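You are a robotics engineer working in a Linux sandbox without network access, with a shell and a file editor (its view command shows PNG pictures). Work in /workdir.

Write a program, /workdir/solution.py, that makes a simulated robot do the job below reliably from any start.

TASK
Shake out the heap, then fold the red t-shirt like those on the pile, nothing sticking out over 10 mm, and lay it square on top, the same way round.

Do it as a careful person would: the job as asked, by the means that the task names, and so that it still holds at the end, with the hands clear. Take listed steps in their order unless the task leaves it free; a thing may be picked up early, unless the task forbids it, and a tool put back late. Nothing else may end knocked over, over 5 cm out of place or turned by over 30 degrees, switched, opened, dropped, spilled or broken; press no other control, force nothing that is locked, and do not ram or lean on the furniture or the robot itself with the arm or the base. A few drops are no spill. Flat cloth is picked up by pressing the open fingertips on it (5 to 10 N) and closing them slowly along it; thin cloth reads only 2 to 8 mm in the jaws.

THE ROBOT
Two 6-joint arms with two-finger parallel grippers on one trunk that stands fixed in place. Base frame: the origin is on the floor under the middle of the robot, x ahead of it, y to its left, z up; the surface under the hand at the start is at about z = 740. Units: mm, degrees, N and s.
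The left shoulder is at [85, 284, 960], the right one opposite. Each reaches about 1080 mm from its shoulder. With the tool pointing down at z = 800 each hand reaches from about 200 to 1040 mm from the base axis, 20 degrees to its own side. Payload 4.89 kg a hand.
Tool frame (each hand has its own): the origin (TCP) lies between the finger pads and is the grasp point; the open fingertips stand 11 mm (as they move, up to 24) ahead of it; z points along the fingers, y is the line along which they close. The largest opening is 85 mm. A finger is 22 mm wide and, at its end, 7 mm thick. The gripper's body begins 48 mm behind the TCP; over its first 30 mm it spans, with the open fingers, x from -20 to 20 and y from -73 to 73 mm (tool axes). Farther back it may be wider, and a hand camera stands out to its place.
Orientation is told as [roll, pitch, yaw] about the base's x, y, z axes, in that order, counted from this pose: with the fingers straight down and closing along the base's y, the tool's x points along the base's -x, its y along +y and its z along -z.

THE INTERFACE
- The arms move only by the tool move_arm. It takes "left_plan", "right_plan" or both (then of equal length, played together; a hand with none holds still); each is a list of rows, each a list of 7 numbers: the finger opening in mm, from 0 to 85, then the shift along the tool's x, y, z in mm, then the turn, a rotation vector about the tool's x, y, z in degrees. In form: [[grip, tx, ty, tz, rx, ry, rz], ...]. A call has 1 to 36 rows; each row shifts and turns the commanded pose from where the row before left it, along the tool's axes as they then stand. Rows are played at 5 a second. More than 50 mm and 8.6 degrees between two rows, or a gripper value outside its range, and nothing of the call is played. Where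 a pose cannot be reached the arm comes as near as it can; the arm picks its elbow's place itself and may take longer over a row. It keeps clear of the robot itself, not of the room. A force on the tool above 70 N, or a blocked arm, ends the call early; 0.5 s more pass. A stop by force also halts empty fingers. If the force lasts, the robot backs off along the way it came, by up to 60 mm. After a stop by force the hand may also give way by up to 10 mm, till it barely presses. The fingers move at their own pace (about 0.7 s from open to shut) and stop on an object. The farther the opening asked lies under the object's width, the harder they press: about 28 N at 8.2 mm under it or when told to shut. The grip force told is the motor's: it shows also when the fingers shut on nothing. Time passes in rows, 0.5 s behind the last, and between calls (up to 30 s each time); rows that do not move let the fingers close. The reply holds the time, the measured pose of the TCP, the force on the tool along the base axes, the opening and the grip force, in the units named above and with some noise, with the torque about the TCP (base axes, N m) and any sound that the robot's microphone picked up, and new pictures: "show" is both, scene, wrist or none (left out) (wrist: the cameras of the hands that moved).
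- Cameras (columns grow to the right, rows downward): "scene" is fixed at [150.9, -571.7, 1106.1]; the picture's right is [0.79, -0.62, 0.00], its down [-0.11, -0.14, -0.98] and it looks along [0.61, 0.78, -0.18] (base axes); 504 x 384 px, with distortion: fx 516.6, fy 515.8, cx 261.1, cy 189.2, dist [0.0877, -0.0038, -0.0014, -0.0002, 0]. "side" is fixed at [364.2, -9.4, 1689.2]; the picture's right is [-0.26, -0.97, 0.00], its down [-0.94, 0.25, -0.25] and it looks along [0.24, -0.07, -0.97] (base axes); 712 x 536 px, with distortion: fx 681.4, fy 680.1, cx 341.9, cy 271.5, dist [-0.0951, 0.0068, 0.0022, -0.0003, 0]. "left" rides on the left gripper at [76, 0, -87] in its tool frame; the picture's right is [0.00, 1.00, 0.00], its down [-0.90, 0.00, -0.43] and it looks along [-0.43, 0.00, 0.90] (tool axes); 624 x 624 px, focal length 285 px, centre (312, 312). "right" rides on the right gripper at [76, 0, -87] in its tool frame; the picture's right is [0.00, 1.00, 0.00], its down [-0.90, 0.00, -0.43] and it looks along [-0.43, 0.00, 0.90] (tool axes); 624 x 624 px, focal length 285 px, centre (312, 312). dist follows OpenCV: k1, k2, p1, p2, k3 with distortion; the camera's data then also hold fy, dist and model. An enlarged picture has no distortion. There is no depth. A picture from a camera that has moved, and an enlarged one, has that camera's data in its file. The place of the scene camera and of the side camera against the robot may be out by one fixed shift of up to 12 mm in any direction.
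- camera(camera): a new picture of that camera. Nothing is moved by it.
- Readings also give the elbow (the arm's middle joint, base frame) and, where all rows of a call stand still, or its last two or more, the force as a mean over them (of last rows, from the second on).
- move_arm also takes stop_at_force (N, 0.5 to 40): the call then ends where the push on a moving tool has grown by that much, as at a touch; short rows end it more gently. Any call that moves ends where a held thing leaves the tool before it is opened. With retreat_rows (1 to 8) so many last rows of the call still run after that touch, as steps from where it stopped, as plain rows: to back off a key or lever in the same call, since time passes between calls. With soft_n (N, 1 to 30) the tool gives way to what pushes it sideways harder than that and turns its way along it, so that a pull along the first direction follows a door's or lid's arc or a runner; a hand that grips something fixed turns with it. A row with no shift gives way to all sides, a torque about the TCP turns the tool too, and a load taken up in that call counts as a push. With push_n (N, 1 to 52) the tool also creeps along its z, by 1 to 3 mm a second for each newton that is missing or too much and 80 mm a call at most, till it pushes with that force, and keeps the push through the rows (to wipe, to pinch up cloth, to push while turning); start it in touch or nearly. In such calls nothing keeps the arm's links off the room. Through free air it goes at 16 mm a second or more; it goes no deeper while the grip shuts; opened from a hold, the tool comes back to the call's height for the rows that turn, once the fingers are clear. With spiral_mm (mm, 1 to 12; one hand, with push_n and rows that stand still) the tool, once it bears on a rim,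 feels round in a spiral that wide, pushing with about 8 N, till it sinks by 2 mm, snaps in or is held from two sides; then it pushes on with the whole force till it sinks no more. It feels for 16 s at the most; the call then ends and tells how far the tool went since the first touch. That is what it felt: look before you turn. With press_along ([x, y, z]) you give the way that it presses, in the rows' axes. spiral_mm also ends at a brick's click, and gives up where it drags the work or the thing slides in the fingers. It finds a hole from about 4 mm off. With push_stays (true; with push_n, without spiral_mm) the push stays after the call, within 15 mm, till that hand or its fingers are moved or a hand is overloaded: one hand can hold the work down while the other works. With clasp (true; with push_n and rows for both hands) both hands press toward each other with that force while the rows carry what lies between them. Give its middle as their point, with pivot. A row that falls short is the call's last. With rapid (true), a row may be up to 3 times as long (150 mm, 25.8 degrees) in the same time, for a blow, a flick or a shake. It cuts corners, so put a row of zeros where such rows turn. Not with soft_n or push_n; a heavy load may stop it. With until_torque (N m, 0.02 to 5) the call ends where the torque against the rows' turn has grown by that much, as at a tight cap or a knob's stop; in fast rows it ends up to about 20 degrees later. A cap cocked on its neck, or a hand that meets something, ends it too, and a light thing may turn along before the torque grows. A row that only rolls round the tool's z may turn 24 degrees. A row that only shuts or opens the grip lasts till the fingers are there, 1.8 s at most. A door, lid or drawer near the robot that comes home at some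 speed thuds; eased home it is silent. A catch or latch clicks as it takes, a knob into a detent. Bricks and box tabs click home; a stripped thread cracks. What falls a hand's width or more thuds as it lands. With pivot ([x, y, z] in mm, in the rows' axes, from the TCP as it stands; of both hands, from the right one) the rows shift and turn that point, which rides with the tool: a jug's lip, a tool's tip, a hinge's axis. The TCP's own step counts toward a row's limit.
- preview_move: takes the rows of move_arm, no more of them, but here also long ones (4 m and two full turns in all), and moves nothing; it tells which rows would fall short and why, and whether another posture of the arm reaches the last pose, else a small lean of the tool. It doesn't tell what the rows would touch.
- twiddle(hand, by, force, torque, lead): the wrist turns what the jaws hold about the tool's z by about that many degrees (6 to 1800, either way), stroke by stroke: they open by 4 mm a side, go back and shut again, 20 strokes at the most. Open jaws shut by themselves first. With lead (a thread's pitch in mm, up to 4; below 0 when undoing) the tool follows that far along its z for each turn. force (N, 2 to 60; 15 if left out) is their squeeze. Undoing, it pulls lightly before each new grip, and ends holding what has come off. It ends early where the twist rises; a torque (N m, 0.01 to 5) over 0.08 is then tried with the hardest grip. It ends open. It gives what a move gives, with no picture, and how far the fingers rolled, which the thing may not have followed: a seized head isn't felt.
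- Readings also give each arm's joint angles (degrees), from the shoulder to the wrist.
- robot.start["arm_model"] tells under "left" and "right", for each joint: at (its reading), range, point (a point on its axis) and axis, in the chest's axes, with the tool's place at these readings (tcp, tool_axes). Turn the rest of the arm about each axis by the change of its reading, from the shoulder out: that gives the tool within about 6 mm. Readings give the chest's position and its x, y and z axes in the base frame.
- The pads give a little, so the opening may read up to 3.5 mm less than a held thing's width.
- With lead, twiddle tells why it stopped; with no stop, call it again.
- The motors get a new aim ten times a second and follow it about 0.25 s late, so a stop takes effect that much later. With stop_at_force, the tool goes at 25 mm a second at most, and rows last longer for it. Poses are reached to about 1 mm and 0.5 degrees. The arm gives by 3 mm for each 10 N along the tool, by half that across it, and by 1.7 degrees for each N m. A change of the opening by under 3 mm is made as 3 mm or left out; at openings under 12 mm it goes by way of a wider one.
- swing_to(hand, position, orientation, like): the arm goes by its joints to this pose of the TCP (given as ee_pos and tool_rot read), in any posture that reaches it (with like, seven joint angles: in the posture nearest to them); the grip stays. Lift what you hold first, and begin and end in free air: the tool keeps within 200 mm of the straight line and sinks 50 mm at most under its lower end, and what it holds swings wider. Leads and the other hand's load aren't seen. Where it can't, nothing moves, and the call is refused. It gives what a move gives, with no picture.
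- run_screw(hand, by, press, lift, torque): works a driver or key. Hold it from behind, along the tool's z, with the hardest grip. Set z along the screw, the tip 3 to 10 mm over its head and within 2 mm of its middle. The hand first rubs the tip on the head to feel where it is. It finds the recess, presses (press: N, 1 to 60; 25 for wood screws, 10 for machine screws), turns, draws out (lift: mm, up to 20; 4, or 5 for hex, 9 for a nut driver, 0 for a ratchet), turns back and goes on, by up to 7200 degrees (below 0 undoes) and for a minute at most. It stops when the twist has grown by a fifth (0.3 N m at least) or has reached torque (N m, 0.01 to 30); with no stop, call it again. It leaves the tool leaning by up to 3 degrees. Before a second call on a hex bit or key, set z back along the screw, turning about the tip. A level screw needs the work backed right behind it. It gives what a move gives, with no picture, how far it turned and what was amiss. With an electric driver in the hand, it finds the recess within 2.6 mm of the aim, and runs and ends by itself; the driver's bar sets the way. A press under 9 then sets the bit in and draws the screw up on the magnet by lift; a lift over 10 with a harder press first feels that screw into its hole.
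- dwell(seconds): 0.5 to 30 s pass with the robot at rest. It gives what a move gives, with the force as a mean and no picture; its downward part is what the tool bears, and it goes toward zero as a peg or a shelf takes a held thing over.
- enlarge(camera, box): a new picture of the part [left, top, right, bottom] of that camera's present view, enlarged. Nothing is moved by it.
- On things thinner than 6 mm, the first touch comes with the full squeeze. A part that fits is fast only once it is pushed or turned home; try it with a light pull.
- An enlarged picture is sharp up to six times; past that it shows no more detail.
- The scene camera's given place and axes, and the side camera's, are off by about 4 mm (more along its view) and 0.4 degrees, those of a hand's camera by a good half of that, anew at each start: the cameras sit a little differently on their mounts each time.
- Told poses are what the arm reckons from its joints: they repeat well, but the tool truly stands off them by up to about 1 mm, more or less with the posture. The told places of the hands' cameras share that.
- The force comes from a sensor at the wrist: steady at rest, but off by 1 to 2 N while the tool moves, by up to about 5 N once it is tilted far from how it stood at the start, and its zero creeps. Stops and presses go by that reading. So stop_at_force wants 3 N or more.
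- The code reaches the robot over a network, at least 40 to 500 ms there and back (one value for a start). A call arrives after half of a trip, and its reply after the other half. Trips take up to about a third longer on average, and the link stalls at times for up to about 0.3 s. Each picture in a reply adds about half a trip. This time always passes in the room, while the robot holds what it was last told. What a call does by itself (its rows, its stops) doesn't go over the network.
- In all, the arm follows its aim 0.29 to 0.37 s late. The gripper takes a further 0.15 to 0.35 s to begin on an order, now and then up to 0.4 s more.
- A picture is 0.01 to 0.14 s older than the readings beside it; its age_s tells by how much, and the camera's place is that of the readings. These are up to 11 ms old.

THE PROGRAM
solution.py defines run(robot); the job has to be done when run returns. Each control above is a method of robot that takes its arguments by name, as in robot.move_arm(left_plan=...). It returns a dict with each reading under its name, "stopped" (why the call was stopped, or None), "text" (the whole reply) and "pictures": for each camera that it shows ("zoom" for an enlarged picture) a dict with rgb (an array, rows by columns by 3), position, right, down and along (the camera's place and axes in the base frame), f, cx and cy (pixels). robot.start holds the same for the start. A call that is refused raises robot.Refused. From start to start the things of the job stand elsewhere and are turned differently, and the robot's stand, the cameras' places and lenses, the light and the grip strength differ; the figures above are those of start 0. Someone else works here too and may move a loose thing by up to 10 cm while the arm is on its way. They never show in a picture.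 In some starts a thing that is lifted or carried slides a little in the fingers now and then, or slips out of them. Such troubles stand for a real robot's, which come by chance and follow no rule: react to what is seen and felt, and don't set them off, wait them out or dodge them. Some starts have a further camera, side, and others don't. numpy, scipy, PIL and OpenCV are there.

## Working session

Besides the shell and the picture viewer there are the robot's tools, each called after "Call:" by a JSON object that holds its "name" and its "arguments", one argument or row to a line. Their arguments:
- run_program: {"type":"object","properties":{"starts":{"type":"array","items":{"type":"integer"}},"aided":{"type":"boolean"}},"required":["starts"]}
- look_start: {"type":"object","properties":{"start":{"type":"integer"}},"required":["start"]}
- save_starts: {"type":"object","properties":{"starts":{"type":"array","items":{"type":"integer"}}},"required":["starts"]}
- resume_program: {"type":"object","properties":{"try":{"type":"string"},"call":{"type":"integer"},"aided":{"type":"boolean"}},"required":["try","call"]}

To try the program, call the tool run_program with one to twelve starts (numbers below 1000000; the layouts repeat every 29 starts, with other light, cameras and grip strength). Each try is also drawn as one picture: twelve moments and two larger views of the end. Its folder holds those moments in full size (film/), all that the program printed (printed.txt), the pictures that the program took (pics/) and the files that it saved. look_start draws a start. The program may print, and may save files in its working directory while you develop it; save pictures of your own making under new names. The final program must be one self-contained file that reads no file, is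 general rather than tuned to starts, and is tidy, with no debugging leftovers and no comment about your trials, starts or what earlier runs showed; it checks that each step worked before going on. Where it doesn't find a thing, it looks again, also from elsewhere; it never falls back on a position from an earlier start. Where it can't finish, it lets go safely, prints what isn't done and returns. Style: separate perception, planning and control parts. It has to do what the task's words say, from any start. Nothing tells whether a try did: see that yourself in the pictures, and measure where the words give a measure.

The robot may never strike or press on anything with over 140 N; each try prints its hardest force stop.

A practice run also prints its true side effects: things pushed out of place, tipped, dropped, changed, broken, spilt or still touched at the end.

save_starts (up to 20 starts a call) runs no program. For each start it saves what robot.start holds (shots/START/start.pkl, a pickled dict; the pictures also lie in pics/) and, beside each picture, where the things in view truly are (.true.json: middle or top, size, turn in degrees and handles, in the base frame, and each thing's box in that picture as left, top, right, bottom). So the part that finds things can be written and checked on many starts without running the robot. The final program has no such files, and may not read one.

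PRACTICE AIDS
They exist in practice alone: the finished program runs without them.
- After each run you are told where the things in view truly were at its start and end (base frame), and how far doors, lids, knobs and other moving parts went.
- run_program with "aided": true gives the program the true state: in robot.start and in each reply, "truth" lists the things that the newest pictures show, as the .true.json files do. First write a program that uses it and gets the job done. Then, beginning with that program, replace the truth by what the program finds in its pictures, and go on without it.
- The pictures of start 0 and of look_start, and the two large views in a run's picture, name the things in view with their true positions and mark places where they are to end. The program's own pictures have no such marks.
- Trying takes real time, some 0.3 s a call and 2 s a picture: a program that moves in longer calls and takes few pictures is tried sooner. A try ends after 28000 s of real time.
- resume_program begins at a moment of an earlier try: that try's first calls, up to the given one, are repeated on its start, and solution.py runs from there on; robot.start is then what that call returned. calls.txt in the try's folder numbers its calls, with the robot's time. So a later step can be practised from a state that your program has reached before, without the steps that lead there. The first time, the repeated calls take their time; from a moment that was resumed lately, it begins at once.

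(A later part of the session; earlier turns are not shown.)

View /workdir/dev/a.png

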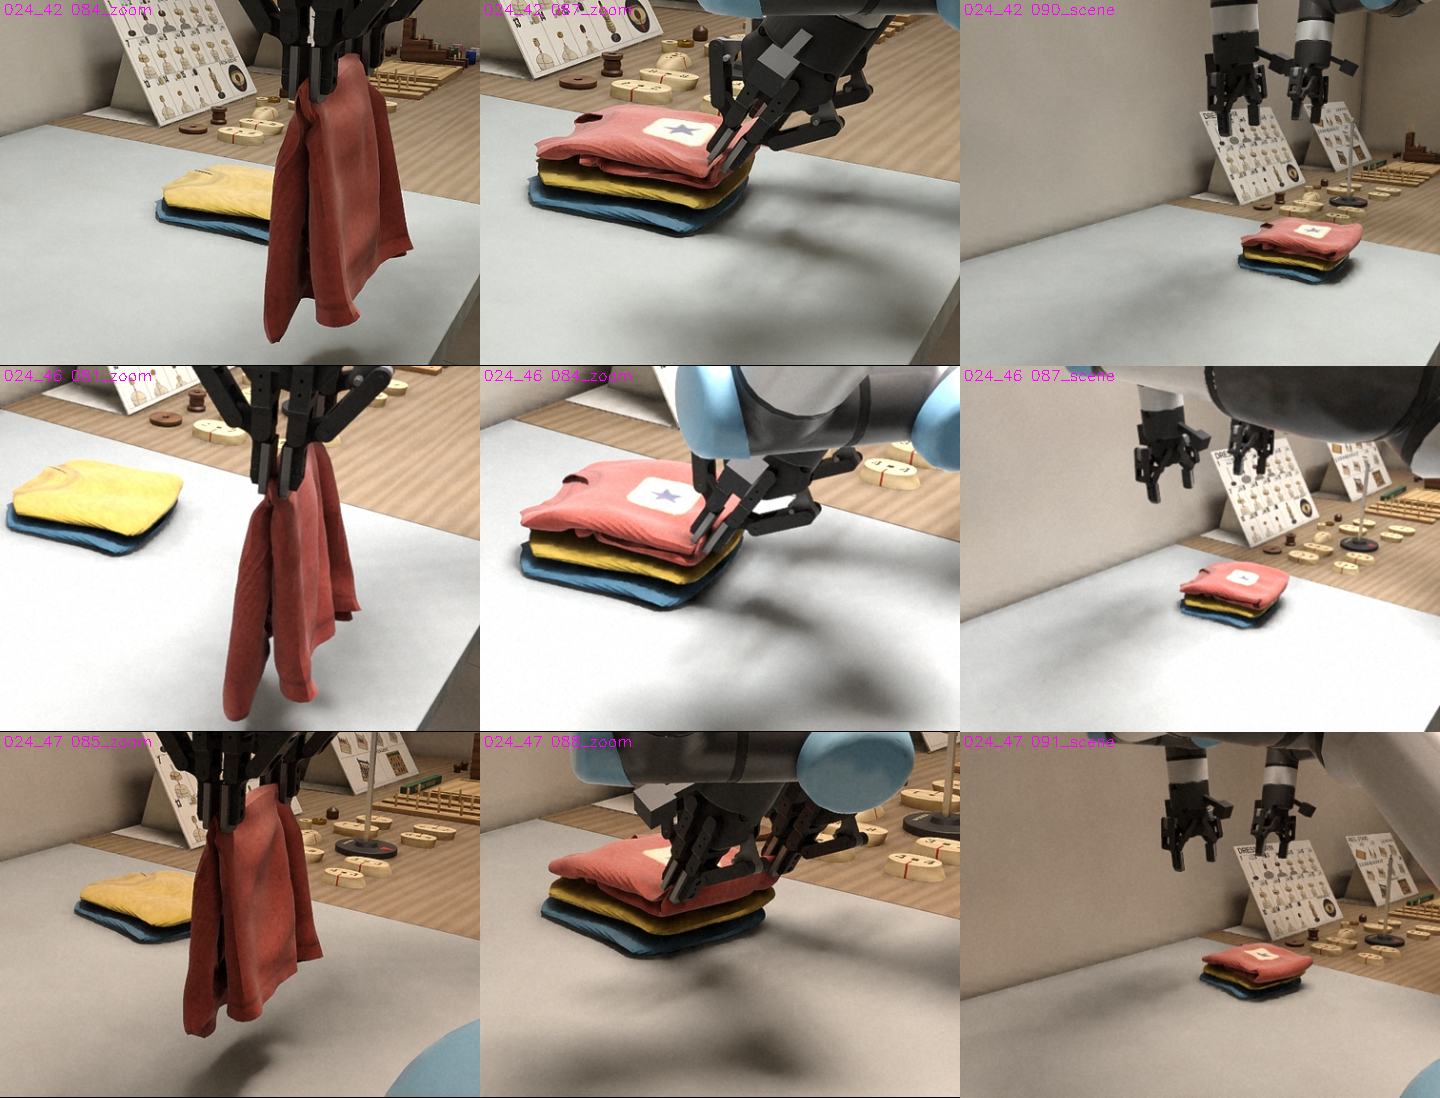

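View /workdir/dev/b.png

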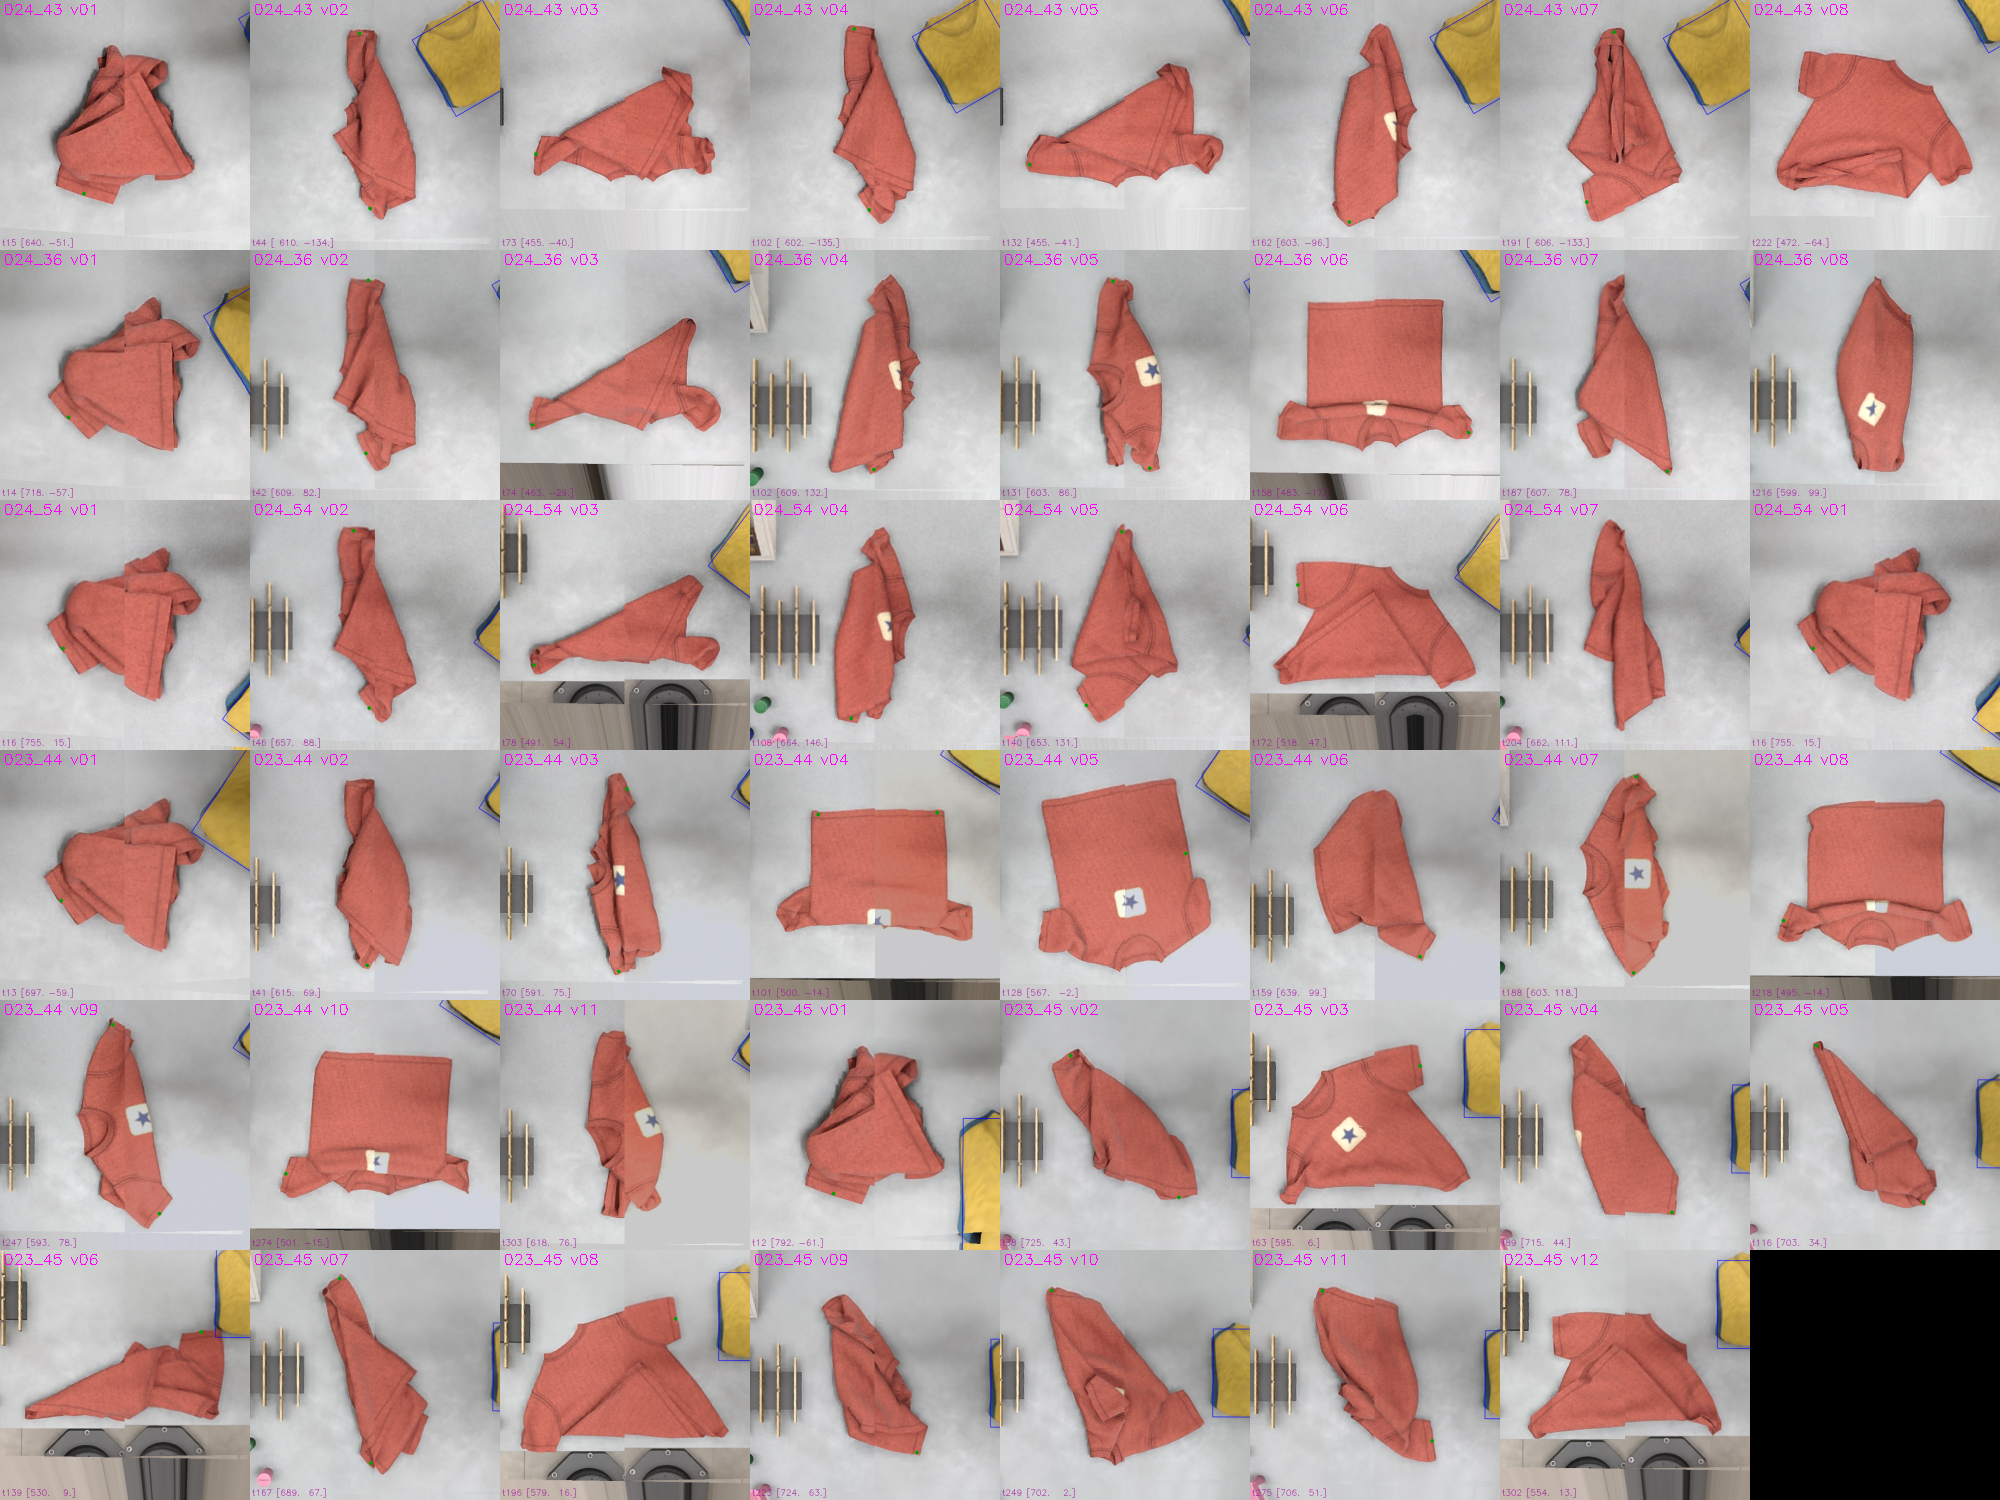

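```bash
cd /workdir; ls; wc -l src/*; cat src/a_geometry.py
```

```text
dev
pics
runs
shots
solution.py
src
start0
  217 src/a_geometry.py
  504 src/b_perception.py
  376 src/c_planning.py
  174 src/d_control.py
  224 src/e_task.py
 1495 total
"""Shake out a crumpled t-shirt, fold it like those on the pile and lay it on top.

The shirt is shaken and spread until it lies flat on its face.  Its sides are folded in, its
collar is folded over to the hem, and both hands lay the packet on the pile.  The hand cameras
check every step; a step that went wrong is mended or the shirt is shaken out anew.

Parts: geometry, arm model, perception, planning, control, task.  Units: mm, degrees, N.
"""
import itertools
from contextlib import suppress
from dataclasses import dataclass, replace

import cv2
import numpy as np
from scipy import ndimage
from scipy.spatial import cKDTree
from scipy.spatial.transform import Rotation

# ======================================================================================
# Geometry
# ======================================================================================

HANDS = ("left", "right")
SIDE = {"left": 1, "right": -1}
UP = np.array([0.0, 0.0, 1.0])
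TABLE = 740.0


def toward(angle):
    return np.array([np.cos(np.radians(angle)), np.sin(np.radians(angle))])


def heading(vector):
    return float(np.degrees(np.arctan2(vector[1], vector[0])))


def length(vector):
    return float(np.linalg.norm(vector))


def unit(vector):
    return np.asarray(vector, float) / max(length(vector), 1e-9)


def wrap(angle, period=360.0):
    return (angle + period / 2) % period - period / 2


def at(xy, z):
    return np.array([xy[0], xy[1], z], float)


def other(hand):
    return HANDS[1 - HANDS.index(hand)]


@dataclass(frozen=True)
class Frame:
    """Axes on the table: u along the angle, v to the left of it."""
    origin: np.ndarray
    angle: float

    @property
    def u(self):
        return toward(self.angle)

    @property
    def v(self):
        return toward(self.angle + 90)

    def world(self, points):
        return self.origin + np.asarray(points, float) @ np.array([self.u, self.v])

    def local(self, points):
        return (np.asarray(points, float) - self.origin) @ np.array([self.u, self.v]).T


def trace(polygon, spacing, smooth=1.0):
    """Evenly spaced points round a polygon, anticlockwise, and their outward normals."""
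    polygon = np.asarray(polygon, float)
    if cv2.contourArea(polygon.astype("f4"), True) < 0:
        polygon = polygon[::-1]
    closed = np.vstack([polygon, polygon[:1]])
    run = np.r_[0, np.cumsum(np.linalg.norm(np.diff(closed, axis=0), axis=1))]
    marks = np.linspace(0, run[-1], max(8, int(run[-1] / spacing)), endpoint=False)
    points = np.stack([np.interp(marks, run, closed[:, k]) for k in (0, 1)], axis=1)
    tangents = ndimage.gaussian_filter1d(points, smooth, axis=0, order=1, mode="wrap")
    tangents /= np.maximum(np.linalg.norm(tangents, axis=1, keepdims=True), 1e-9)
    return points, np.stack([tangents[:, 1], -tangents[:, 0]], axis=1)


def mirrored(half):
    return np.array(list(half) + [(u, -v) for u, v in reversed(half) if v], float)


# The cut of the t-shirt: u runs from the tips of the collar to the hem, v across.
COLLAR, SHOULDER, SLEEVE, HEM = (0, 46), (22, 88), (104, 232), (388, 145)
PATTERN = mirrored([(11, 0), (8, 27), COLLAR, (12, 66), (36, 121), (46, 142), (80, 198), SLEEVE,
                    (177, 184), (166, 147), HEM])


def on_side(landmark, side):
    return np.array([landmark[0], side * landmark[1]], float)


# ======================================================================================
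# Arm model
# ======================================================================================

POINTING_DOWN = np.diag([-1.0, 1.0, -1.0])
FINGERTIP = 24.0
ARM_BASE = {hand: np.array([60.0, 420.0 * SIDE[hand], 960.0]) for hand in HANDS}
UPPER_ARM, FOREARM, WRIST_OFFSET, WRIST_LINK, TOOL_LENGTH = 425.0, 392.0, 134.0, 100.0, 266.0


@dataclass(frozen=True)
class Pose:
    """A hand: place of its shut fingertips, turn about the vertical, lean of the wrist, opening.

    At yaw 0 the fingers close along y.  The lean is a level vector, in degrees, toward the wrist.
    """
    tip: np.ndarray
    yaw: float = 0.0
    lean: np.ndarray = (0.0, 0.0)
    grip: float = 0.0

    def axes(self):
        tilt = cv2.Rodrigues(np.radians([-self.lean[1], self.lean[0], 0.0]))[0]
        turn = cv2.Rodrigues(np.radians([0.0, 0.0, self.yaw]))[0]
        return tilt @ turn @ POINTING_DOWN

    def tcp(self):
        return self.tip - FINGERTIP * self.axes()[:, 2]

    def but(self, **changes):
        return replace(self, **changes)

    def shifted(self, shift):
        return replace(self, tip=self.tip + shift)

    def blend(self, goal, part):
        def mix(a, b):
            return np.asarray(a, float) * (1 - part) + np.asarray(b, float) * part
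        return Pose(mix(self.tip, goal.tip), float(mix(self.yaw, goal.yaw)),
                    mix(self.lean, goal.lean), goal.grip)


def arm_heading(hand, wrist):
    ray = wrist[:2] - ARM_BASE[hand][:2]
    return heading(ray) + SIDE[hand] * np.degrees(np.arcsin(min(1.0, WRIST_OFFSET / length(ray))))


class Posture:
    """The elbow-up posture of one arm at a pose, and what it has to spare."""

    def __init__(self, hand, pose):
        axes, base, tip = pose.axes(), ARM_BASE[hand], pose.tip
        along = axes[:, 2]
        wrist = tip - TOOL_LENGTH * along
        bearing = arm_heading(hand, wrist)
        ahead, left = at(toward(bearing), 0), at(toward(bearing + 90), 0)
        link = unit([along[1] * left[2] - along[2] * left[1], along[2] * left[0] - along[0] * left[2],
                     along[0] * left[1] - along[1] * left[0]])
        joint = wrist - WRIST_LINK * link
        out, up = (joint - base) @ ahead, joint[2] - base[2]
        span = np.hypot(out, up)
        cosine = (UPPER_ARM ** 2 + span ** 2 - FOREARM ** 2) / (2 * UPPER_ARM * span)
        rise = np.arctan2(up, out) + np.arccos(np.clip(cosine, -1, 1))
        elbow = base + UPPER_ARM * (np.cos(rise) * ahead + np.sin(rise) * UP)
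        forearm_end = joint + 127 * SIDE[hand] * left
        knuckles = (22 + pose.grip / 3) * axes[:, 1]
        self.reach = UPPER_ARM + FOREARM - span
        self.from_trunk = min(length((wrist - base)[:2]) - 280, wrist[0] - 130, tip[0] - 215)
        self.twist = 175 - abs(pose.yaw - bearing)
        self.links = [(tip - 10 * along, tip - 72 * along, 16),
                      (tip - 85 * along - knuckles, tip - 85 * along + knuckles, 20),
                      (tip - 110 * along, wrist - 20 * along, 42),
                      (tip + axes @ [76, 0, -111], tip + axes @ [40, 0, -134], 28),
                      (wrist, joint - 15 * link, 42), (joint, forearm_end, 42), (forearm_end, elbow, 42)]
        self.above_table = min(min(a[2], b[2]) - radius for a, b, radius in self.links[1:]) - TABLE

    def balls(self):
        parts = np.linspace(0, 1, 9)[:, None]
        return (np.vstack([a + parts * (b - a) for a, b, _ in self.links]),
                np.repeat([radius for _, _, radius in self.links], len(parts)))

    def gap(self, neighbour):
        (p, r), (q, s) = self.balls(), neighbour.balls()
        return float((np.linalg.norm(p[:, None] - q[None], axis=2) - r[:, None] - s[None]).min())


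def within_reach(hand, pose, level_fingers=False, spare=12.0):
    """The same fingertip place, leaning just enough more for the arm to get there.

    With level_fingers the hand leans about the line of its jaws if that will do.
    """
    def slack(candidate):
        posture = Posture(hand, candidate)
        return min(posture.reach, posture.from_trunk) - spare

    if slack(pose) >= 0:
        return pose
    home = unit(ARM_BASE[hand][:2] - pose.tip[:2]) * (1 if Posture(hand, pose).reach < spare else -1)
    lean = np.asarray(pose.lean, float)
    goals = [58 * home, 80 * home]
    if level_fingers:
        across = toward(pose.yaw)
        goals.insert(0, lean + across * (42 * np.sign(across @ home) - lean @ across))
    for goal in goals:
        limit = pose.but(lean=goal)
        if slack(limit) >= 0:
            low, high = 0.0, 1.0
            for _ in range(7):
                middle = (low + high) / 2
                low, high = (low, middle) if slack(pose.blend(limit, middle)) >= 0 else (middle, high)
            return pose.blend(limit, high)
    return limit
```

```bash
cd /workdir; cat src/b_perception.py
```

```text
# ======================================================================================
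# Perception
# ======================================================================================

class Grid:
    """Cells over the table; rows run along x, columns along y."""

    def __init__(self, low, high, step):
        self.low, self.step = np.asarray(low, float), step
        axes = [np.arange(a, b, step) for a, b in zip(low, high)]
        self.xy = np.stack(np.meshgrid(*axes, indexing="ij"), axis=-1)

    def sample(self, values, points, outside=0.0):
        cells = (np.asarray(points, float) - self.low) / self.step
        return ndimage.map_coordinates(values.astype("f4"), np.moveaxis(cells, -1, 0), order=1, cval=outside)

    def border(self, mask):
        contours = cv2.findContours(mask.astype("u1"), cv2.RETR_EXTERNAL, cv2.CHAIN_APPROX_NONE)[0]
        return self.low + self.step * max(contours, key=cv2.contourArea)[:, 0, ::-1]

    def fill(self, polygon):
        mask = np.zeros(self.xy.shape[:2], "u1")
        cells = (np.asarray(polygon) - self.low) / self.step
        return cv2.fillPoly(mask, [np.round(cells[:, ::-1]).astype("i4")], 1) > 0

    def depth(self, mask):
        """Distance to the edge of a mask: positive inside, negative outside."""
        inside = cv2.distanceTransform(mask.astype("u1"), cv2.DIST_L2, 5)
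        outside = cv2.distanceTransform((~mask).astype("u1"), cv2.DIST_L2, 5)
        return self.step * np.clip(np.where(mask, inside - 0.5, 0.5 - outside), -1000, 1000)


WORKSPACE = Grid((160, -800), (1320, 760), 4.0)


class Photo:
    """A hand camera's picture, balanced so that the table is white."""

    def __init__(self, picture, neighbour=None, jaws_open=True):
        self.place = np.asarray(picture["position"], float)
        self.axes = np.array([picture[key] for key in ("right", "down", "along")], float)
        self.focal, self.centre = picture["f"], np.array([picture["cx"], picture["cy"]], float)
        self.rgb = np.asarray(picture["rgb"], "f4")
        self.clear = np.zeros(self.rgb.shape[:2], "u1")
        self.clear[2:336, 2:-2] = self.clear[336:410, 2:135] = self.clear[336:410, 489:-2] = 1
        self.clear[336:470, 230:395] = jaws_open
        if neighbour is not None:
            self.clear[self.hidden_by(*neighbour.balls())] = 0
        self.rgb = self.rgb / self.table_colour()

    def hidden_by(self, centres, radii):
        rows, columns = self.clear.shape
        pixels = np.stack(np.meshgrid(np.arange(2, columns, 4), np.arange(2, rows, 4)), axis=-1)
        rays = np.dstack([(pixels - self.centre) / self.focal, np.ones(pixels.shape[:2])]) @ self.axes
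        rays /= np.linalg.norm(rays, axis=-1, keepdims=True)
        tangents = np.sqrt(np.maximum(np.sum((centres - self.place) ** 2, axis=1) - (radii + 10) ** 2, 0))
        hidden = (rays @ (centres - self.place).T > tangents).any(axis=-1)
        return cv2.resize(hidden.astype("u1"), (columns, rows), interpolation=cv2.INTER_NEAREST) > 0

    def project(self, points):
        local = (points - self.place) @ self.axes.T
        return self.centre + self.focal * local[..., :2] / np.maximum(local[..., 2:], 1.0), local[..., 2]

    def slant(self, points, z):
        """The tangent of the angle from the vertical under which the camera sees these places."""
        return np.linalg.norm(points - self.place[:2], axis=-1) / (self.place[2] - z)

    def rectify(self, grid, z):
        """The picture as if seen straight from above at height z, and where it is unhidden."""
        pixels = self.project(np.dstack([grid.xy, np.full(grid.xy.shape[:2], z)]))[0]
        pixels = np.clip(pixels, -10, 2000).astype("f4")
        return (cv2.remap(self.rgb, pixels, None, cv2.INTER_LINEAR, borderMode=cv2.BORDER_REPLICATE) + 0.01,
                cv2.remap(self.clear, pixels, None, cv2.INTER_NEAREST) > 0)

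    def table_colour(self):
        colours = self.rgb[::3, ::3][self.clear[::3, ::3] > 0]
        pale = colours[colours.min(axis=1) > 0.72 * colours.max(axis=1)]
        if len(pale) < 200:
            return np.full(3, 200.0, "f4")
        brightness = pale.sum(axis=1)
        return np.median(pale[brightness >= np.median(brightness)], axis=0)


def is_red(rgb):
    red, green, blue = np.moveaxis(rgb, -1, 0)
    return (green < 0.76 * red) & (blue > 0.68 * green) & (blue < 0.8 * red) & (red > 0.2)


def blobs(mask, least):
    """The connected parts of a mask that have at least so many cells."""
    count, labels, stats, _ = cv2.connectedComponentsWithStats(mask.astype("u1"))
    return [labels == k for k in range(1, count) if stats[k, cv2.CC_STAT_AREA] >= least]


def opened(mask, size):
    disc = cv2.getStructuringElement(cv2.MORPH_ELLIPSE, (size, size))
    return cv2.morphologyEx(mask.astype("u1"), cv2.MORPH_OPEN, disc) > 0


def grown(mask, size):
    return cv2.dilate(mask.astype("u1"), cv2.getStructuringElement(cv2.MORPH_ELLIPSE, (size, size))) > 0


def spot_shirt(photos):
    """The rough middle of the biggest bright red cloth in any of the photos, or None."""
    best, most = None, 0
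    for photo in photos:
        rgb, seen = photo.rectify(WORKSPACE, TABLE + 10)
        for blob in blobs(opened(is_red(rgb) & seen, 3), 300):
            red, green, blue = np.median(rgb[blob], axis=0)
            if green < 0.63 * red and blue > 0.8 * green and red > 0.6 and blob.sum() > most:
                points = WORKSPACE.xy[blob]
                best, most = (points.min(axis=0) + points.max(axis=0)) / 2, blob.sum()
    return best


class Cloth:
    """The shirt seen from above: outline, print, and whether all of it was in view.

    Each edge is taken mostly from the camera that looks straightest down on it.
    """

    def __init__(self, photos, middle, z):
        self.z, self.photos = z, photos
        self.grid = grid = Grid(middle - 380, middle + 380, 1.0)
        views = [photo.rectify(grid, z) for photo in photos]
        masks = [opened(is_red(rgb) & seen, 5) for rgb, seen in views]
        near = np.linalg.norm(grid.xy - middle, axis=-1) < 150
        body = max(blobs(np.any(masks, axis=0), 1), key=lambda blob: (blob & near).sum())
        sights = [np.clip(grid.depth(seen) / 15, 0, 1) for _, seen in views]
        weights = [sight * (np.exp(-(photo.slant(grid.xy, z) / 0.4) ** 2) + 0.01) for sight, photo in zip(sights, photos)]
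        depths = [np.clip(grid.depth(ndimage.binary_fill_holes(mask & body) | ~seen & body), -25, 25)
                  for mask, (_, seen) in zip(masks, views)]
        depth = np.sum(np.multiply(weights, depths), axis=0) / (np.sum(weights, axis=0) + 1e-6)
        self.mask = ndimage.binary_fill_holes(max(blobs(ndimage.gaussian_filter(depth, 1.5) > 0.01, 1), key=np.sum))
        self.outline, self.normals = trace(grid.border(self.mask), 2.0, 2.5)
        self.outline = self.outline + 0.5 * self.normals
        self.points = grid.xy[::3, ::3][self.mask[::3, ::3]]
        self.area = float(self.mask.sum())
        self.middle = (self.outline.min(axis=0) + self.outline.max(axis=0)) / 2
        self.whole = bool(grid.sample(np.sum(sights, axis=0), self.outline + 5 * self.normals).min() > 0.5)
        pale = np.any([seen & (rgb[..., 1] > 0.7) & ~is_red(rgb) for rgb, seen in views], axis=0)
        pale = opened(pale & (grid.depth(self.mask) > 5), 5)
        self.print = grid.xy[pale].mean(axis=0) if pale.sum() > 250 else None

    def farthest(self, direction):
        return self.outline[np.argmax(self.outline @ direction)]

    def edge_along(self, point, outward):
        """Where a ray from a point of the shirt leaves it."""
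        ray = point + np.arange(0, 300.0)[:, None] * outward
        inside = np.nonzero(self.grid.sample(self.mask, ray) > 0.5)[0]
        if not len(inside):
            return np.array(point, float)
        gaps = np.nonzero(np.diff(inside) > 3)[0]
        return ray[inside[gaps[0]] if len(gaps) else inside[-1]]

    def half_width(self, frame, u, side):
        """How far the edge lies to one side of the frame's u axis."""
        return side * frame.local(self.edge_along(frame.world((u, 0)), side * frame.v))[1]

    def end(self, frame, v):
        """How far along the frame's u axis the shirt reaches at some v, seen from the hem's half."""
        return frame.local(self.edge_along(frame.world((300, v)), frame.u))[0]


class Fit:
    """The pattern, from some u on, laid over a shirt so that as much of both outlines as possible agrees."""

    def __init__(self, cloth, beyond=-np.inf):
        points, normals = trace(PATTERN, 5.0)
        self.cloth, self.points, self.normals = cloth, points[points[:, 0] > beyond], normals[points[:, 0] > beyond]
        self.tree = cKDTree(np.hstack([cloth.outline, 18 * cloth.normals]))
        self.frame = max((self.refine(frame) for frame in self.guesses()), key=self.score)
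        self.misfit = self.distances(self.frame)[0]

    def guesses(self):
        points, normals = self.cloth.outline[::3], self.cloth.normals[::3]
        low, cell, found = self.cloth.middle - 400, 8.0, []
        for angle in range(0, 360, 5):
            turn = Frame(np.zeros(2), angle)
            mine, theirs = np.nonzero(normals @ turn.world(self.normals).T > 0.95)
            cells = np.clip((points[mine] - turn.world(self.points)[theirs] - low) / cell, 0, 99).astype(int)
            votes = np.bincount(cells[:, 0] * 100 + cells[:, 1], minlength=10000).reshape(100, 100)
            votes = cv2.GaussianBlur(votes.astype("f4"), (0, 0), 0.9)
            peak = np.unravel_index(votes.argmax(), votes.shape)
            found.append((votes.max(), Frame(low + cell * (np.array(peak) + 0.5), angle)))
        return [frame for _, frame in sorted(found, key=lambda item: -item[0])[:24]]

    def distances(self, frame):
        normals = Frame(np.zeros(2), frame.angle).world(self.normals)
        return self.tree.query(np.hstack([frame.world(self.points), 18 * normals]))

    def refine(self, frame):
        for scale in (20, 16, 12, 10, 10, 10, 10):
            distance, nearest = self.distances(frame)
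            weight = 1 / (1 + (distance / scale) ** 2) ** 2
            points, normals = frame.world(self.points), self.cloth.normals[nearest]
            pivot = points.mean(axis=0)
            arms = (points - pivot) / 200
            rows = np.column_stack([normals, arms[:, 0] * normals[:, 1] - arms[:, 1] * normals[:, 0]])
            errors = np.sum((self.cloth.outline[nearest] - points) * normals, axis=1)
            step = np.linalg.solve((rows.T * weight) @ rows + 0.2 * np.eye(3), (rows.T * weight) @ errors)
            turn = np.degrees(step[2] / 200)
            frame = Frame(Frame(pivot + step[:2], turn).world(frame.origin - pivot), wrap(frame.angle + turn))
        return frame

    def score(self, frame):
        agreeing = 5.0 * np.exp(-(self.distances(frame)[0] / 14) ** 2).sum()
        covered = grown(self.cloth.grid.fill(frame.world(PATTERN))[::3, ::3], 11)
        return agreeing - 9 * (self.cloth.mask[::3, ::3] & ~covered).sum() / 100

    def agreement(self, landmark, radius=60.0, tolerance=16.0):
        """The share of the pattern's edge round a landmark that the shirt's edge follows."""
        near = np.linalg.norm(self.points - landmark, axis=1) < radius
        return float(np.mean(self.misfit[near] < tolerance))

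    def shows_yoke(self):
        """Whether the collar and both shoulders lie spread out."""
        return self.agreement((10, 0), 85) > 0.8 and min(self.agreement(on_side((36, 121), side), 35) for side in (1, -1)) > 0.7

    def lies_flat(self):
        """Whether the body is spread out smooth; the sleeves may be turned in."""
        parts = [((HEM[0], 0), 110, 0.8), ((10, 0), 85, 0.75)]
        parts += [(on_side(place, side), 70, 0.6) for side in (1, -1) for place in (HEM, (260, HEM[1]))]
        parts += [(on_side(SHOULDER, side), 30, 0.6) for side in (1, -1)]
        return all(self.agreement(place, radius) >= least for place, radius, least in parts)


def find_hem(cloth):
    """The corners of the hem, if the lower end of the shirt lies bare; else None."""
    fit = Fit(cloth, beyond=280)
    if np.mean(fit.misfit < 16) < 0.9 or min(fit.agreement(on_side((320, HEM[1]), side), 45) for side in (1, -1)) < 0.8:
        return None
    corners = []
    for side in (1, -1):
        expected = fit.frame.world(on_side(HEM, side))
        near = cloth.outline[np.linalg.norm(cloth.outline - expected, axis=1) < 45]
        if not len(near):
            return None
        corners.append(near[np.argmax(near @ (fit.frame.u + side * fit.frame.v))])
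    return corners


def find_collar(cloth, angle):
    """A frame between the tips of the collar, u along the shirt at about this angle; None if they don't show."""
    turn = Frame(np.zeros(2), square_up(cloth.outline, cloth.normals, angle)[0].angle)
    local = turn.local(cloth.outline)

    def tip(v):
        near = local[np.abs(local[:, 1] - v) < 22]
        if not len(near):
            return np.array([np.inf, v])
        return np.average(near, axis=0, weights=np.exp((near[:, 0].min() - near[:, 0]) / 1.5))

    first = tip(local[local[:, 0].argmin(), 1])
    second = min((tip(first[1] + 2 * COLLAR[1] * side) for side in (1, -1)), key=lambda point: point[0])
    return Frame(turn.world((first + second) / 2), turn.angle) if second[0] - first[0] < 16 else None


@dataclass(frozen=True)
class Pile:
    """The top shirt of the pile: a frame at its middle with u toward the collar, its size, top and hue."""
    frame: Frame
    length: float
    width: float
    top: float
    hue: float

    def corners(self):
        return self.frame.world(np.array([self.length, self.width]) / 2 * [(1, 1), (-1, 1), (-1, -1), (1, -1)])

    def distance(self, points):
        """How far these places lie outside the pile."""
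        beyond = np.abs(self.frame.local(points)) - np.array([self.length, self.width]) / 2
        return np.linalg.norm(np.maximum(beyond, 0), axis=-1)

    def shows_beside(self, cloth):
        """Whether a broad piece of the top shirt lies bare beside the cloth on it."""
        away = cloth.grid.depth(cloth.mask) < -18
        views = [photo.rectify(cloth.grid, self.top) for photo in cloth.photos]
        bare = np.all([hue_mask(rgb, self.hue) & seen for rgb, seen in views], axis=0)
        return opened(bare & away & (self.distance(cloth.grid.xy) < 110), 5).sum() > 250


class Packet:
    """The folded shirt: a frame at its middle with u toward the collar, and its size."""

    def __init__(self, cloth, angle):
        self.cloth = cloth
        self.frame, (self.length, self.width) = square_up(cloth.outline, cloth.normals, angle)
        self.outline = self.frame.local(cloth.outline)

    def sticking_out(self):
        """How far anything stands out from the three folded edges."""
        u, v = self.outline.T
        worst = 0.0
        for out, along, size in ((v, u, self.length), (-v, u, self.length), (-u, v, self.width)):
            edge = [out[np.abs(along - place) < 3].max() for place in np.linspace(-0.36, 0.36, 15) * size]
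            worst = max(worst, out.max() - np.median(edge))
        return worst

    def collar_lead(self):
        """How far the collar stands ahead of the corners beside it, where the hem would show."""
        u, v = self.outline.T
        return u[np.abs(v) < 60].max() - u[np.abs(v) > 68].max(initial=-self.length)

    def faults(self, pile):
        """What keeps it from being folded like the shirts on the pile."""
        checks = {
            "its front doesn't lie on top": self.cloth.print is not None,
            "it isn't as long as those on the pile": -10 < self.length - pile.length < 22,
            "it isn't as wide as those on the pile": -12 < self.width - pile.width < 24,
            "it isn't square": self.cloth.area > 0.86 * self.length * self.width,
            "something sticks out at a side": self.sticking_out() < 9.5,
            "the hem sticks out beyond the shoulders": self.collar_lead() > 2.5,
        }
        return [fault for fault, fine in checks.items() if not fine]

    def lies_square_on(self, pile):
        local = pile.frame.local(self.cloth.outline)
        half = np.array([pile.length, pile.width]) / 2
        edges = np.r_[local.max(axis=0) - half, local.min(axis=0) + half]
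        return (np.abs(edges).max() < 21 and abs(wrap(self.frame.angle - pile.frame.angle)) < 6
                and not pile.shows_beside(self.cloth))


def hue_mask(rgb, hue):
    hsv = cv2.cvtColor(rgb, cv2.COLOR_RGB2HSV)
    return (np.abs(wrap(hsv[..., 0] - hue)) < 11) & (hsv[..., 1] > 0.33) & (hsv[..., 2] > 0.25)


def spot_pile(photos):
    """Middle and hue of a one-coloured, squarish patch of a folded shirt's size on bare table."""
    best, most = None, 0.0
    for photo in photos:
        rgb, seen = photo.rectify(WORKSPACE, TABLE + 28)
        bare = rgb.min(axis=-1) > 0.8 * rgb.max(axis=-1)
        for hue in range(30, 340, 6):
            for blob in blobs(opened(hue_mask(rgb, hue) & seen, 3), 1200):
                middle, sides, _ = cv2.minAreaRect(WORKSPACE.border(blob).astype("f4"))
                ring = grown(blob, 15) & ~grown(blob, 7)
                filled = blob.sum() * WORKSPACE.step ** 2 / (sides[0] * sides[1])
                if min(sides) > 140 and max(sides) < 250 and filled > 0.8 and seen[grown(blob, 5)].all():
                    score = filled * (bare & seen)[ring].mean()
                    if score > max(most, 0.35):
                        colour = np.median(rgb[blob], axis=0).reshape(1, 1, 3)
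                        best, most = (np.array(middle), cv2.cvtColor(colour, cv2.COLOR_RGB2HSV)[0, 0, 0]), score
    return best


def square_up(outline, normals, angle):
    """The angle near the given one that makes most of an outline parallel to the axes."""
    for _ in range(4):
        off = wrap(np.degrees(np.arctan2(normals[:, 1], normals[:, 0])) - angle, 90)
        angle += np.average(off, weights=np.exp(-(off / 12) ** 2) + 1e-6)
    local = Frame(np.zeros(2), angle).local(outline)
    low, high = local.min(axis=0), local.max(axis=0)
    return Frame(Frame(np.zeros(2), angle).world((low + high) / 2), angle), high - low


def find_pile(photos):
    """Measure the pile in photos from two places; None if it isn't wholly seen in two."""
    spotted = spot_pile(photos)
    if spotted is None:
        return None
    middle, hue = spotted
    grid = Grid(middle - 190, middle + 190, 1.5)

    def silhouette(photo, z):
        rgb, seen = photo.rectify(grid, z)
        parts = blobs(opened(hue_mask(rgb, hue), 5), 8000)
        mask = ndimage.binary_fill_holes(max(parts, key=np.sum)) if parts else None
        return (mask, rgb) if parts and seen[grown(mask, 7)].all() else None

    photos = [photo for photo in photos if silhouette(photo, TABLE + 28)]
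    if len(photos) < 2:
        return None
    heights = TABLE + np.array([16.0, 40.0])
    centres = np.array([[grid.xy[(silhouette(photo, z) or silhouette(photo, TABLE + 28))[0]].mean(axis=0)
                         for photo in photos] for z in heights])
    centres -= centres.mean(axis=1, keepdims=True)
    drift = centres[1] - centres[0]
    level = heights[0] - (heights[1] - heights[0]) * np.sum(centres[0] * drift) / (np.sum(drift ** 2) + 1e-6)
    level = float(np.clip(level, TABLE + 10, TABLE + 70))
    views = [view for view in (silhouette(photo, level) for photo in photos) if view]
    if not views:
        return None
    mask = np.mean([grid.depth(mask) for mask, _ in views], axis=0) > 0
    outline, normals = trace(grid.border(mask), 2.0, 4.0)
    shade = np.log(np.mean([rgb.sum(axis=-1) for _, rgb in views], axis=0))
    start = cv2.minAreaRect(outline.astype("f4"))[2]
    frame, size = max((square_up(outline, normals, start + turn) for turn in (0, 90, 180, 270)),
                      key=lambda box: collar_evidence(grid, mask, shade, *box))
    return Pile(Frame(frame.origin, wrap(frame.angle)), size[0], size[1], level + 12, hue)


def collar_evidence(grid, mask, shade, frame, size):
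    """How much the +u end of a folded shirt looks like its collar: a dark rib and sloping shoulders."""
    end = size[0] / 2
    sweep = np.radians(np.linspace(-65, 65, 15))

    def arc(depth):
        return grid.sample(shade, frame.world(np.stack([end - depth * np.cos(sweep), 0.95 * depth * np.sin(sweep)], 1)))

    rib = max(np.mean(arc(depth + 16) - arc(depth)) for depth in range(46, 66, 3))
    depth = grid.depth(mask)
    tips = grid.sample(depth, frame.world([(end, -46), (end, 46)])).mean()
    between = grid.sample(depth, frame.world([(end, -70), (end, 0), (end, 70)])).mean()
    return 50 * rib + tips - between


def bare_table(photos, start):
    """The cells of the workspace that any photo shows as bare table round a place."""
    free = np.zeros(WORKSPACE.xy.shape[:2], bool)
    distance = np.linalg.norm(WORKSPACE.xy - start, axis=-1)
    for photo in photos:
        rgb, seen = photo.rectify(WORKSPACE, TABLE)
        smooth = cv2.GaussianBlur(np.log(rgb), (0, 0), 0.8)
        slope = np.hypot(cv2.Sobel(smooth, -1, 1, 0), cv2.Sobel(smooth, -1, 0, 1)).max(axis=-1) / 8
        tint = np.abs(smooth - smooth.mean(axis=-1, keepdims=True)).max(axis=-1)
        plain = opened(seen & (tint < 0.055) & (slope < 0.022) & (smooth.mean(axis=-1) > -0.6), 7)
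        for blob in blobs(plain, 1200):
            if distance[blob].min() < 260:
                free |= grown(blob, 3)
    return free


def under_shirt(photos, shirt):
    """The cells of the workspace that the shirt at a place hides or shades in any photo."""
    hidden = np.zeros(WORKSPACE.xy.shape[:2], bool)
    distance = np.linalg.norm(WORKSPACE.xy - shirt, axis=-1)
    for photo in photos:
        rgb, seen = photo.rectify(WORKSPACE, TABLE)
        for blob in blobs(is_red(rgb) & seen, 200):
            if distance[blob].min() < 80:
                hidden |= grown(ndimage.binary_fill_holes(blob), 13)
    return hidden


def occupied(photos):
    """The cells of the workspace where every photo shows something that is neither table nor shirt."""
    votes = []
    for photo in photos:
        rgb, seen = photo.rectify(WORKSPACE, TABLE)
        strange = (rgb.min(axis=-1) < 0.7 * rgb.max(axis=-1)) | (rgb.max(axis=-1) < 0.35)
        votes.append(seen & strange & ~grown(is_red(rgb), 7))
    return opened(np.all(votes, axis=0), 3)


class Room:
    """How far each place on the table is from other things and from the table's edges."""

    def __init__(self, free):
        self.free = free = ~np.any([np.zeros_like(free)] + blobs(~free, 16), axis=0)
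        front = np.percentile(WORKSPACE.xy[free][:, 0], 0.3)
        self.table = WORKSPACE.depth(free)
        self.air = WORKSPACE.depth(free | (WORKSPACE.xy[..., 0] < front + 16))

    def updated(self, photos, shirt):
        return Room((self.free | bare_table(photos, shirt)) & ~occupied(photos))

    def on_table(self, points):
        return WORKSPACE.sample(self.table, np.atleast_2d(points), -100.0)

    def over_table(self, points):
        return WORKSPACE.sample(self.air, np.maximum(points, WORKSPACE.low), -100.0)

    def roomiest(self):
        """The middle of a wide free stretch that both hands reach."""
        worth = np.minimum(self.table, 200) - 0.4 * np.linalg.norm(WORKSPACE.xy - (580, 0), axis=-1)
        return WORKSPACE.xy[np.unravel_index(worth.argmax(), worth.shape)]


def find_cuffs(cloth):
    """Frames at the ends of sleeves that stick out of the shirt, u outward, the clearest first."""
    shape = np.array([(-14, -43), (-8, -43), (-2, -42)] + [(0, v) for v in range(-38, 39, 4)]
                     + [(-2, 42), (-8, 43), (-14, 43)], float)
    steps = np.r_[0, np.cumsum(np.linalg.norm(np.diff(shape, axis=0), axis=1))]
    outline, found = cloth.outline, []
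    model = (shape - shape.mean(axis=0)) @ [1, 1j]
    for index, scale in itertools.product(range(len(outline)), (0.92, 1.0, 1.06)):
        points = outline[np.round(index + scale * (steps - steps[-1] / 2) / 2).astype(int) % len(outline)]
        seen = (points - points.mean(axis=0)) @ [1, 1j]
        turn = np.vdot(model, seen)
        error = np.abs(seen - scale * model * turn / abs(turn))
        found.append((np.mean(error ** 4) ** 0.25, Frame(outline[index], np.degrees(np.angle(turn)))))
    cuffs = []
    for error, frame in sorted(found, key=lambda item: item[0]):
        if error < 2.9 and all(length(frame.origin - cuff.origin) > 60 for cuff in cuffs):
            cuffs.append(frame)
    return cuffs


def has_moved(cloth, photo, point):
    """Whether a close view of a place shows the shirt's edge elsewhere than it was."""
    grid = Grid(point - 45, point + 45, 1.5)
    rgb, seen = photo.rectify(grid, cloth.z)
    depth = cloth.grid.sample(cloth.grid.depth(cloth.mask), grid.xy, -50.0)
    red = opened(is_red(rgb), 3)
    bare = ~ndimage.binary_fill_holes(red)
    return np.sum(seen & (red & (depth < -11) | bare & (depth > 11))) * grid.step ** 2 > 300
```

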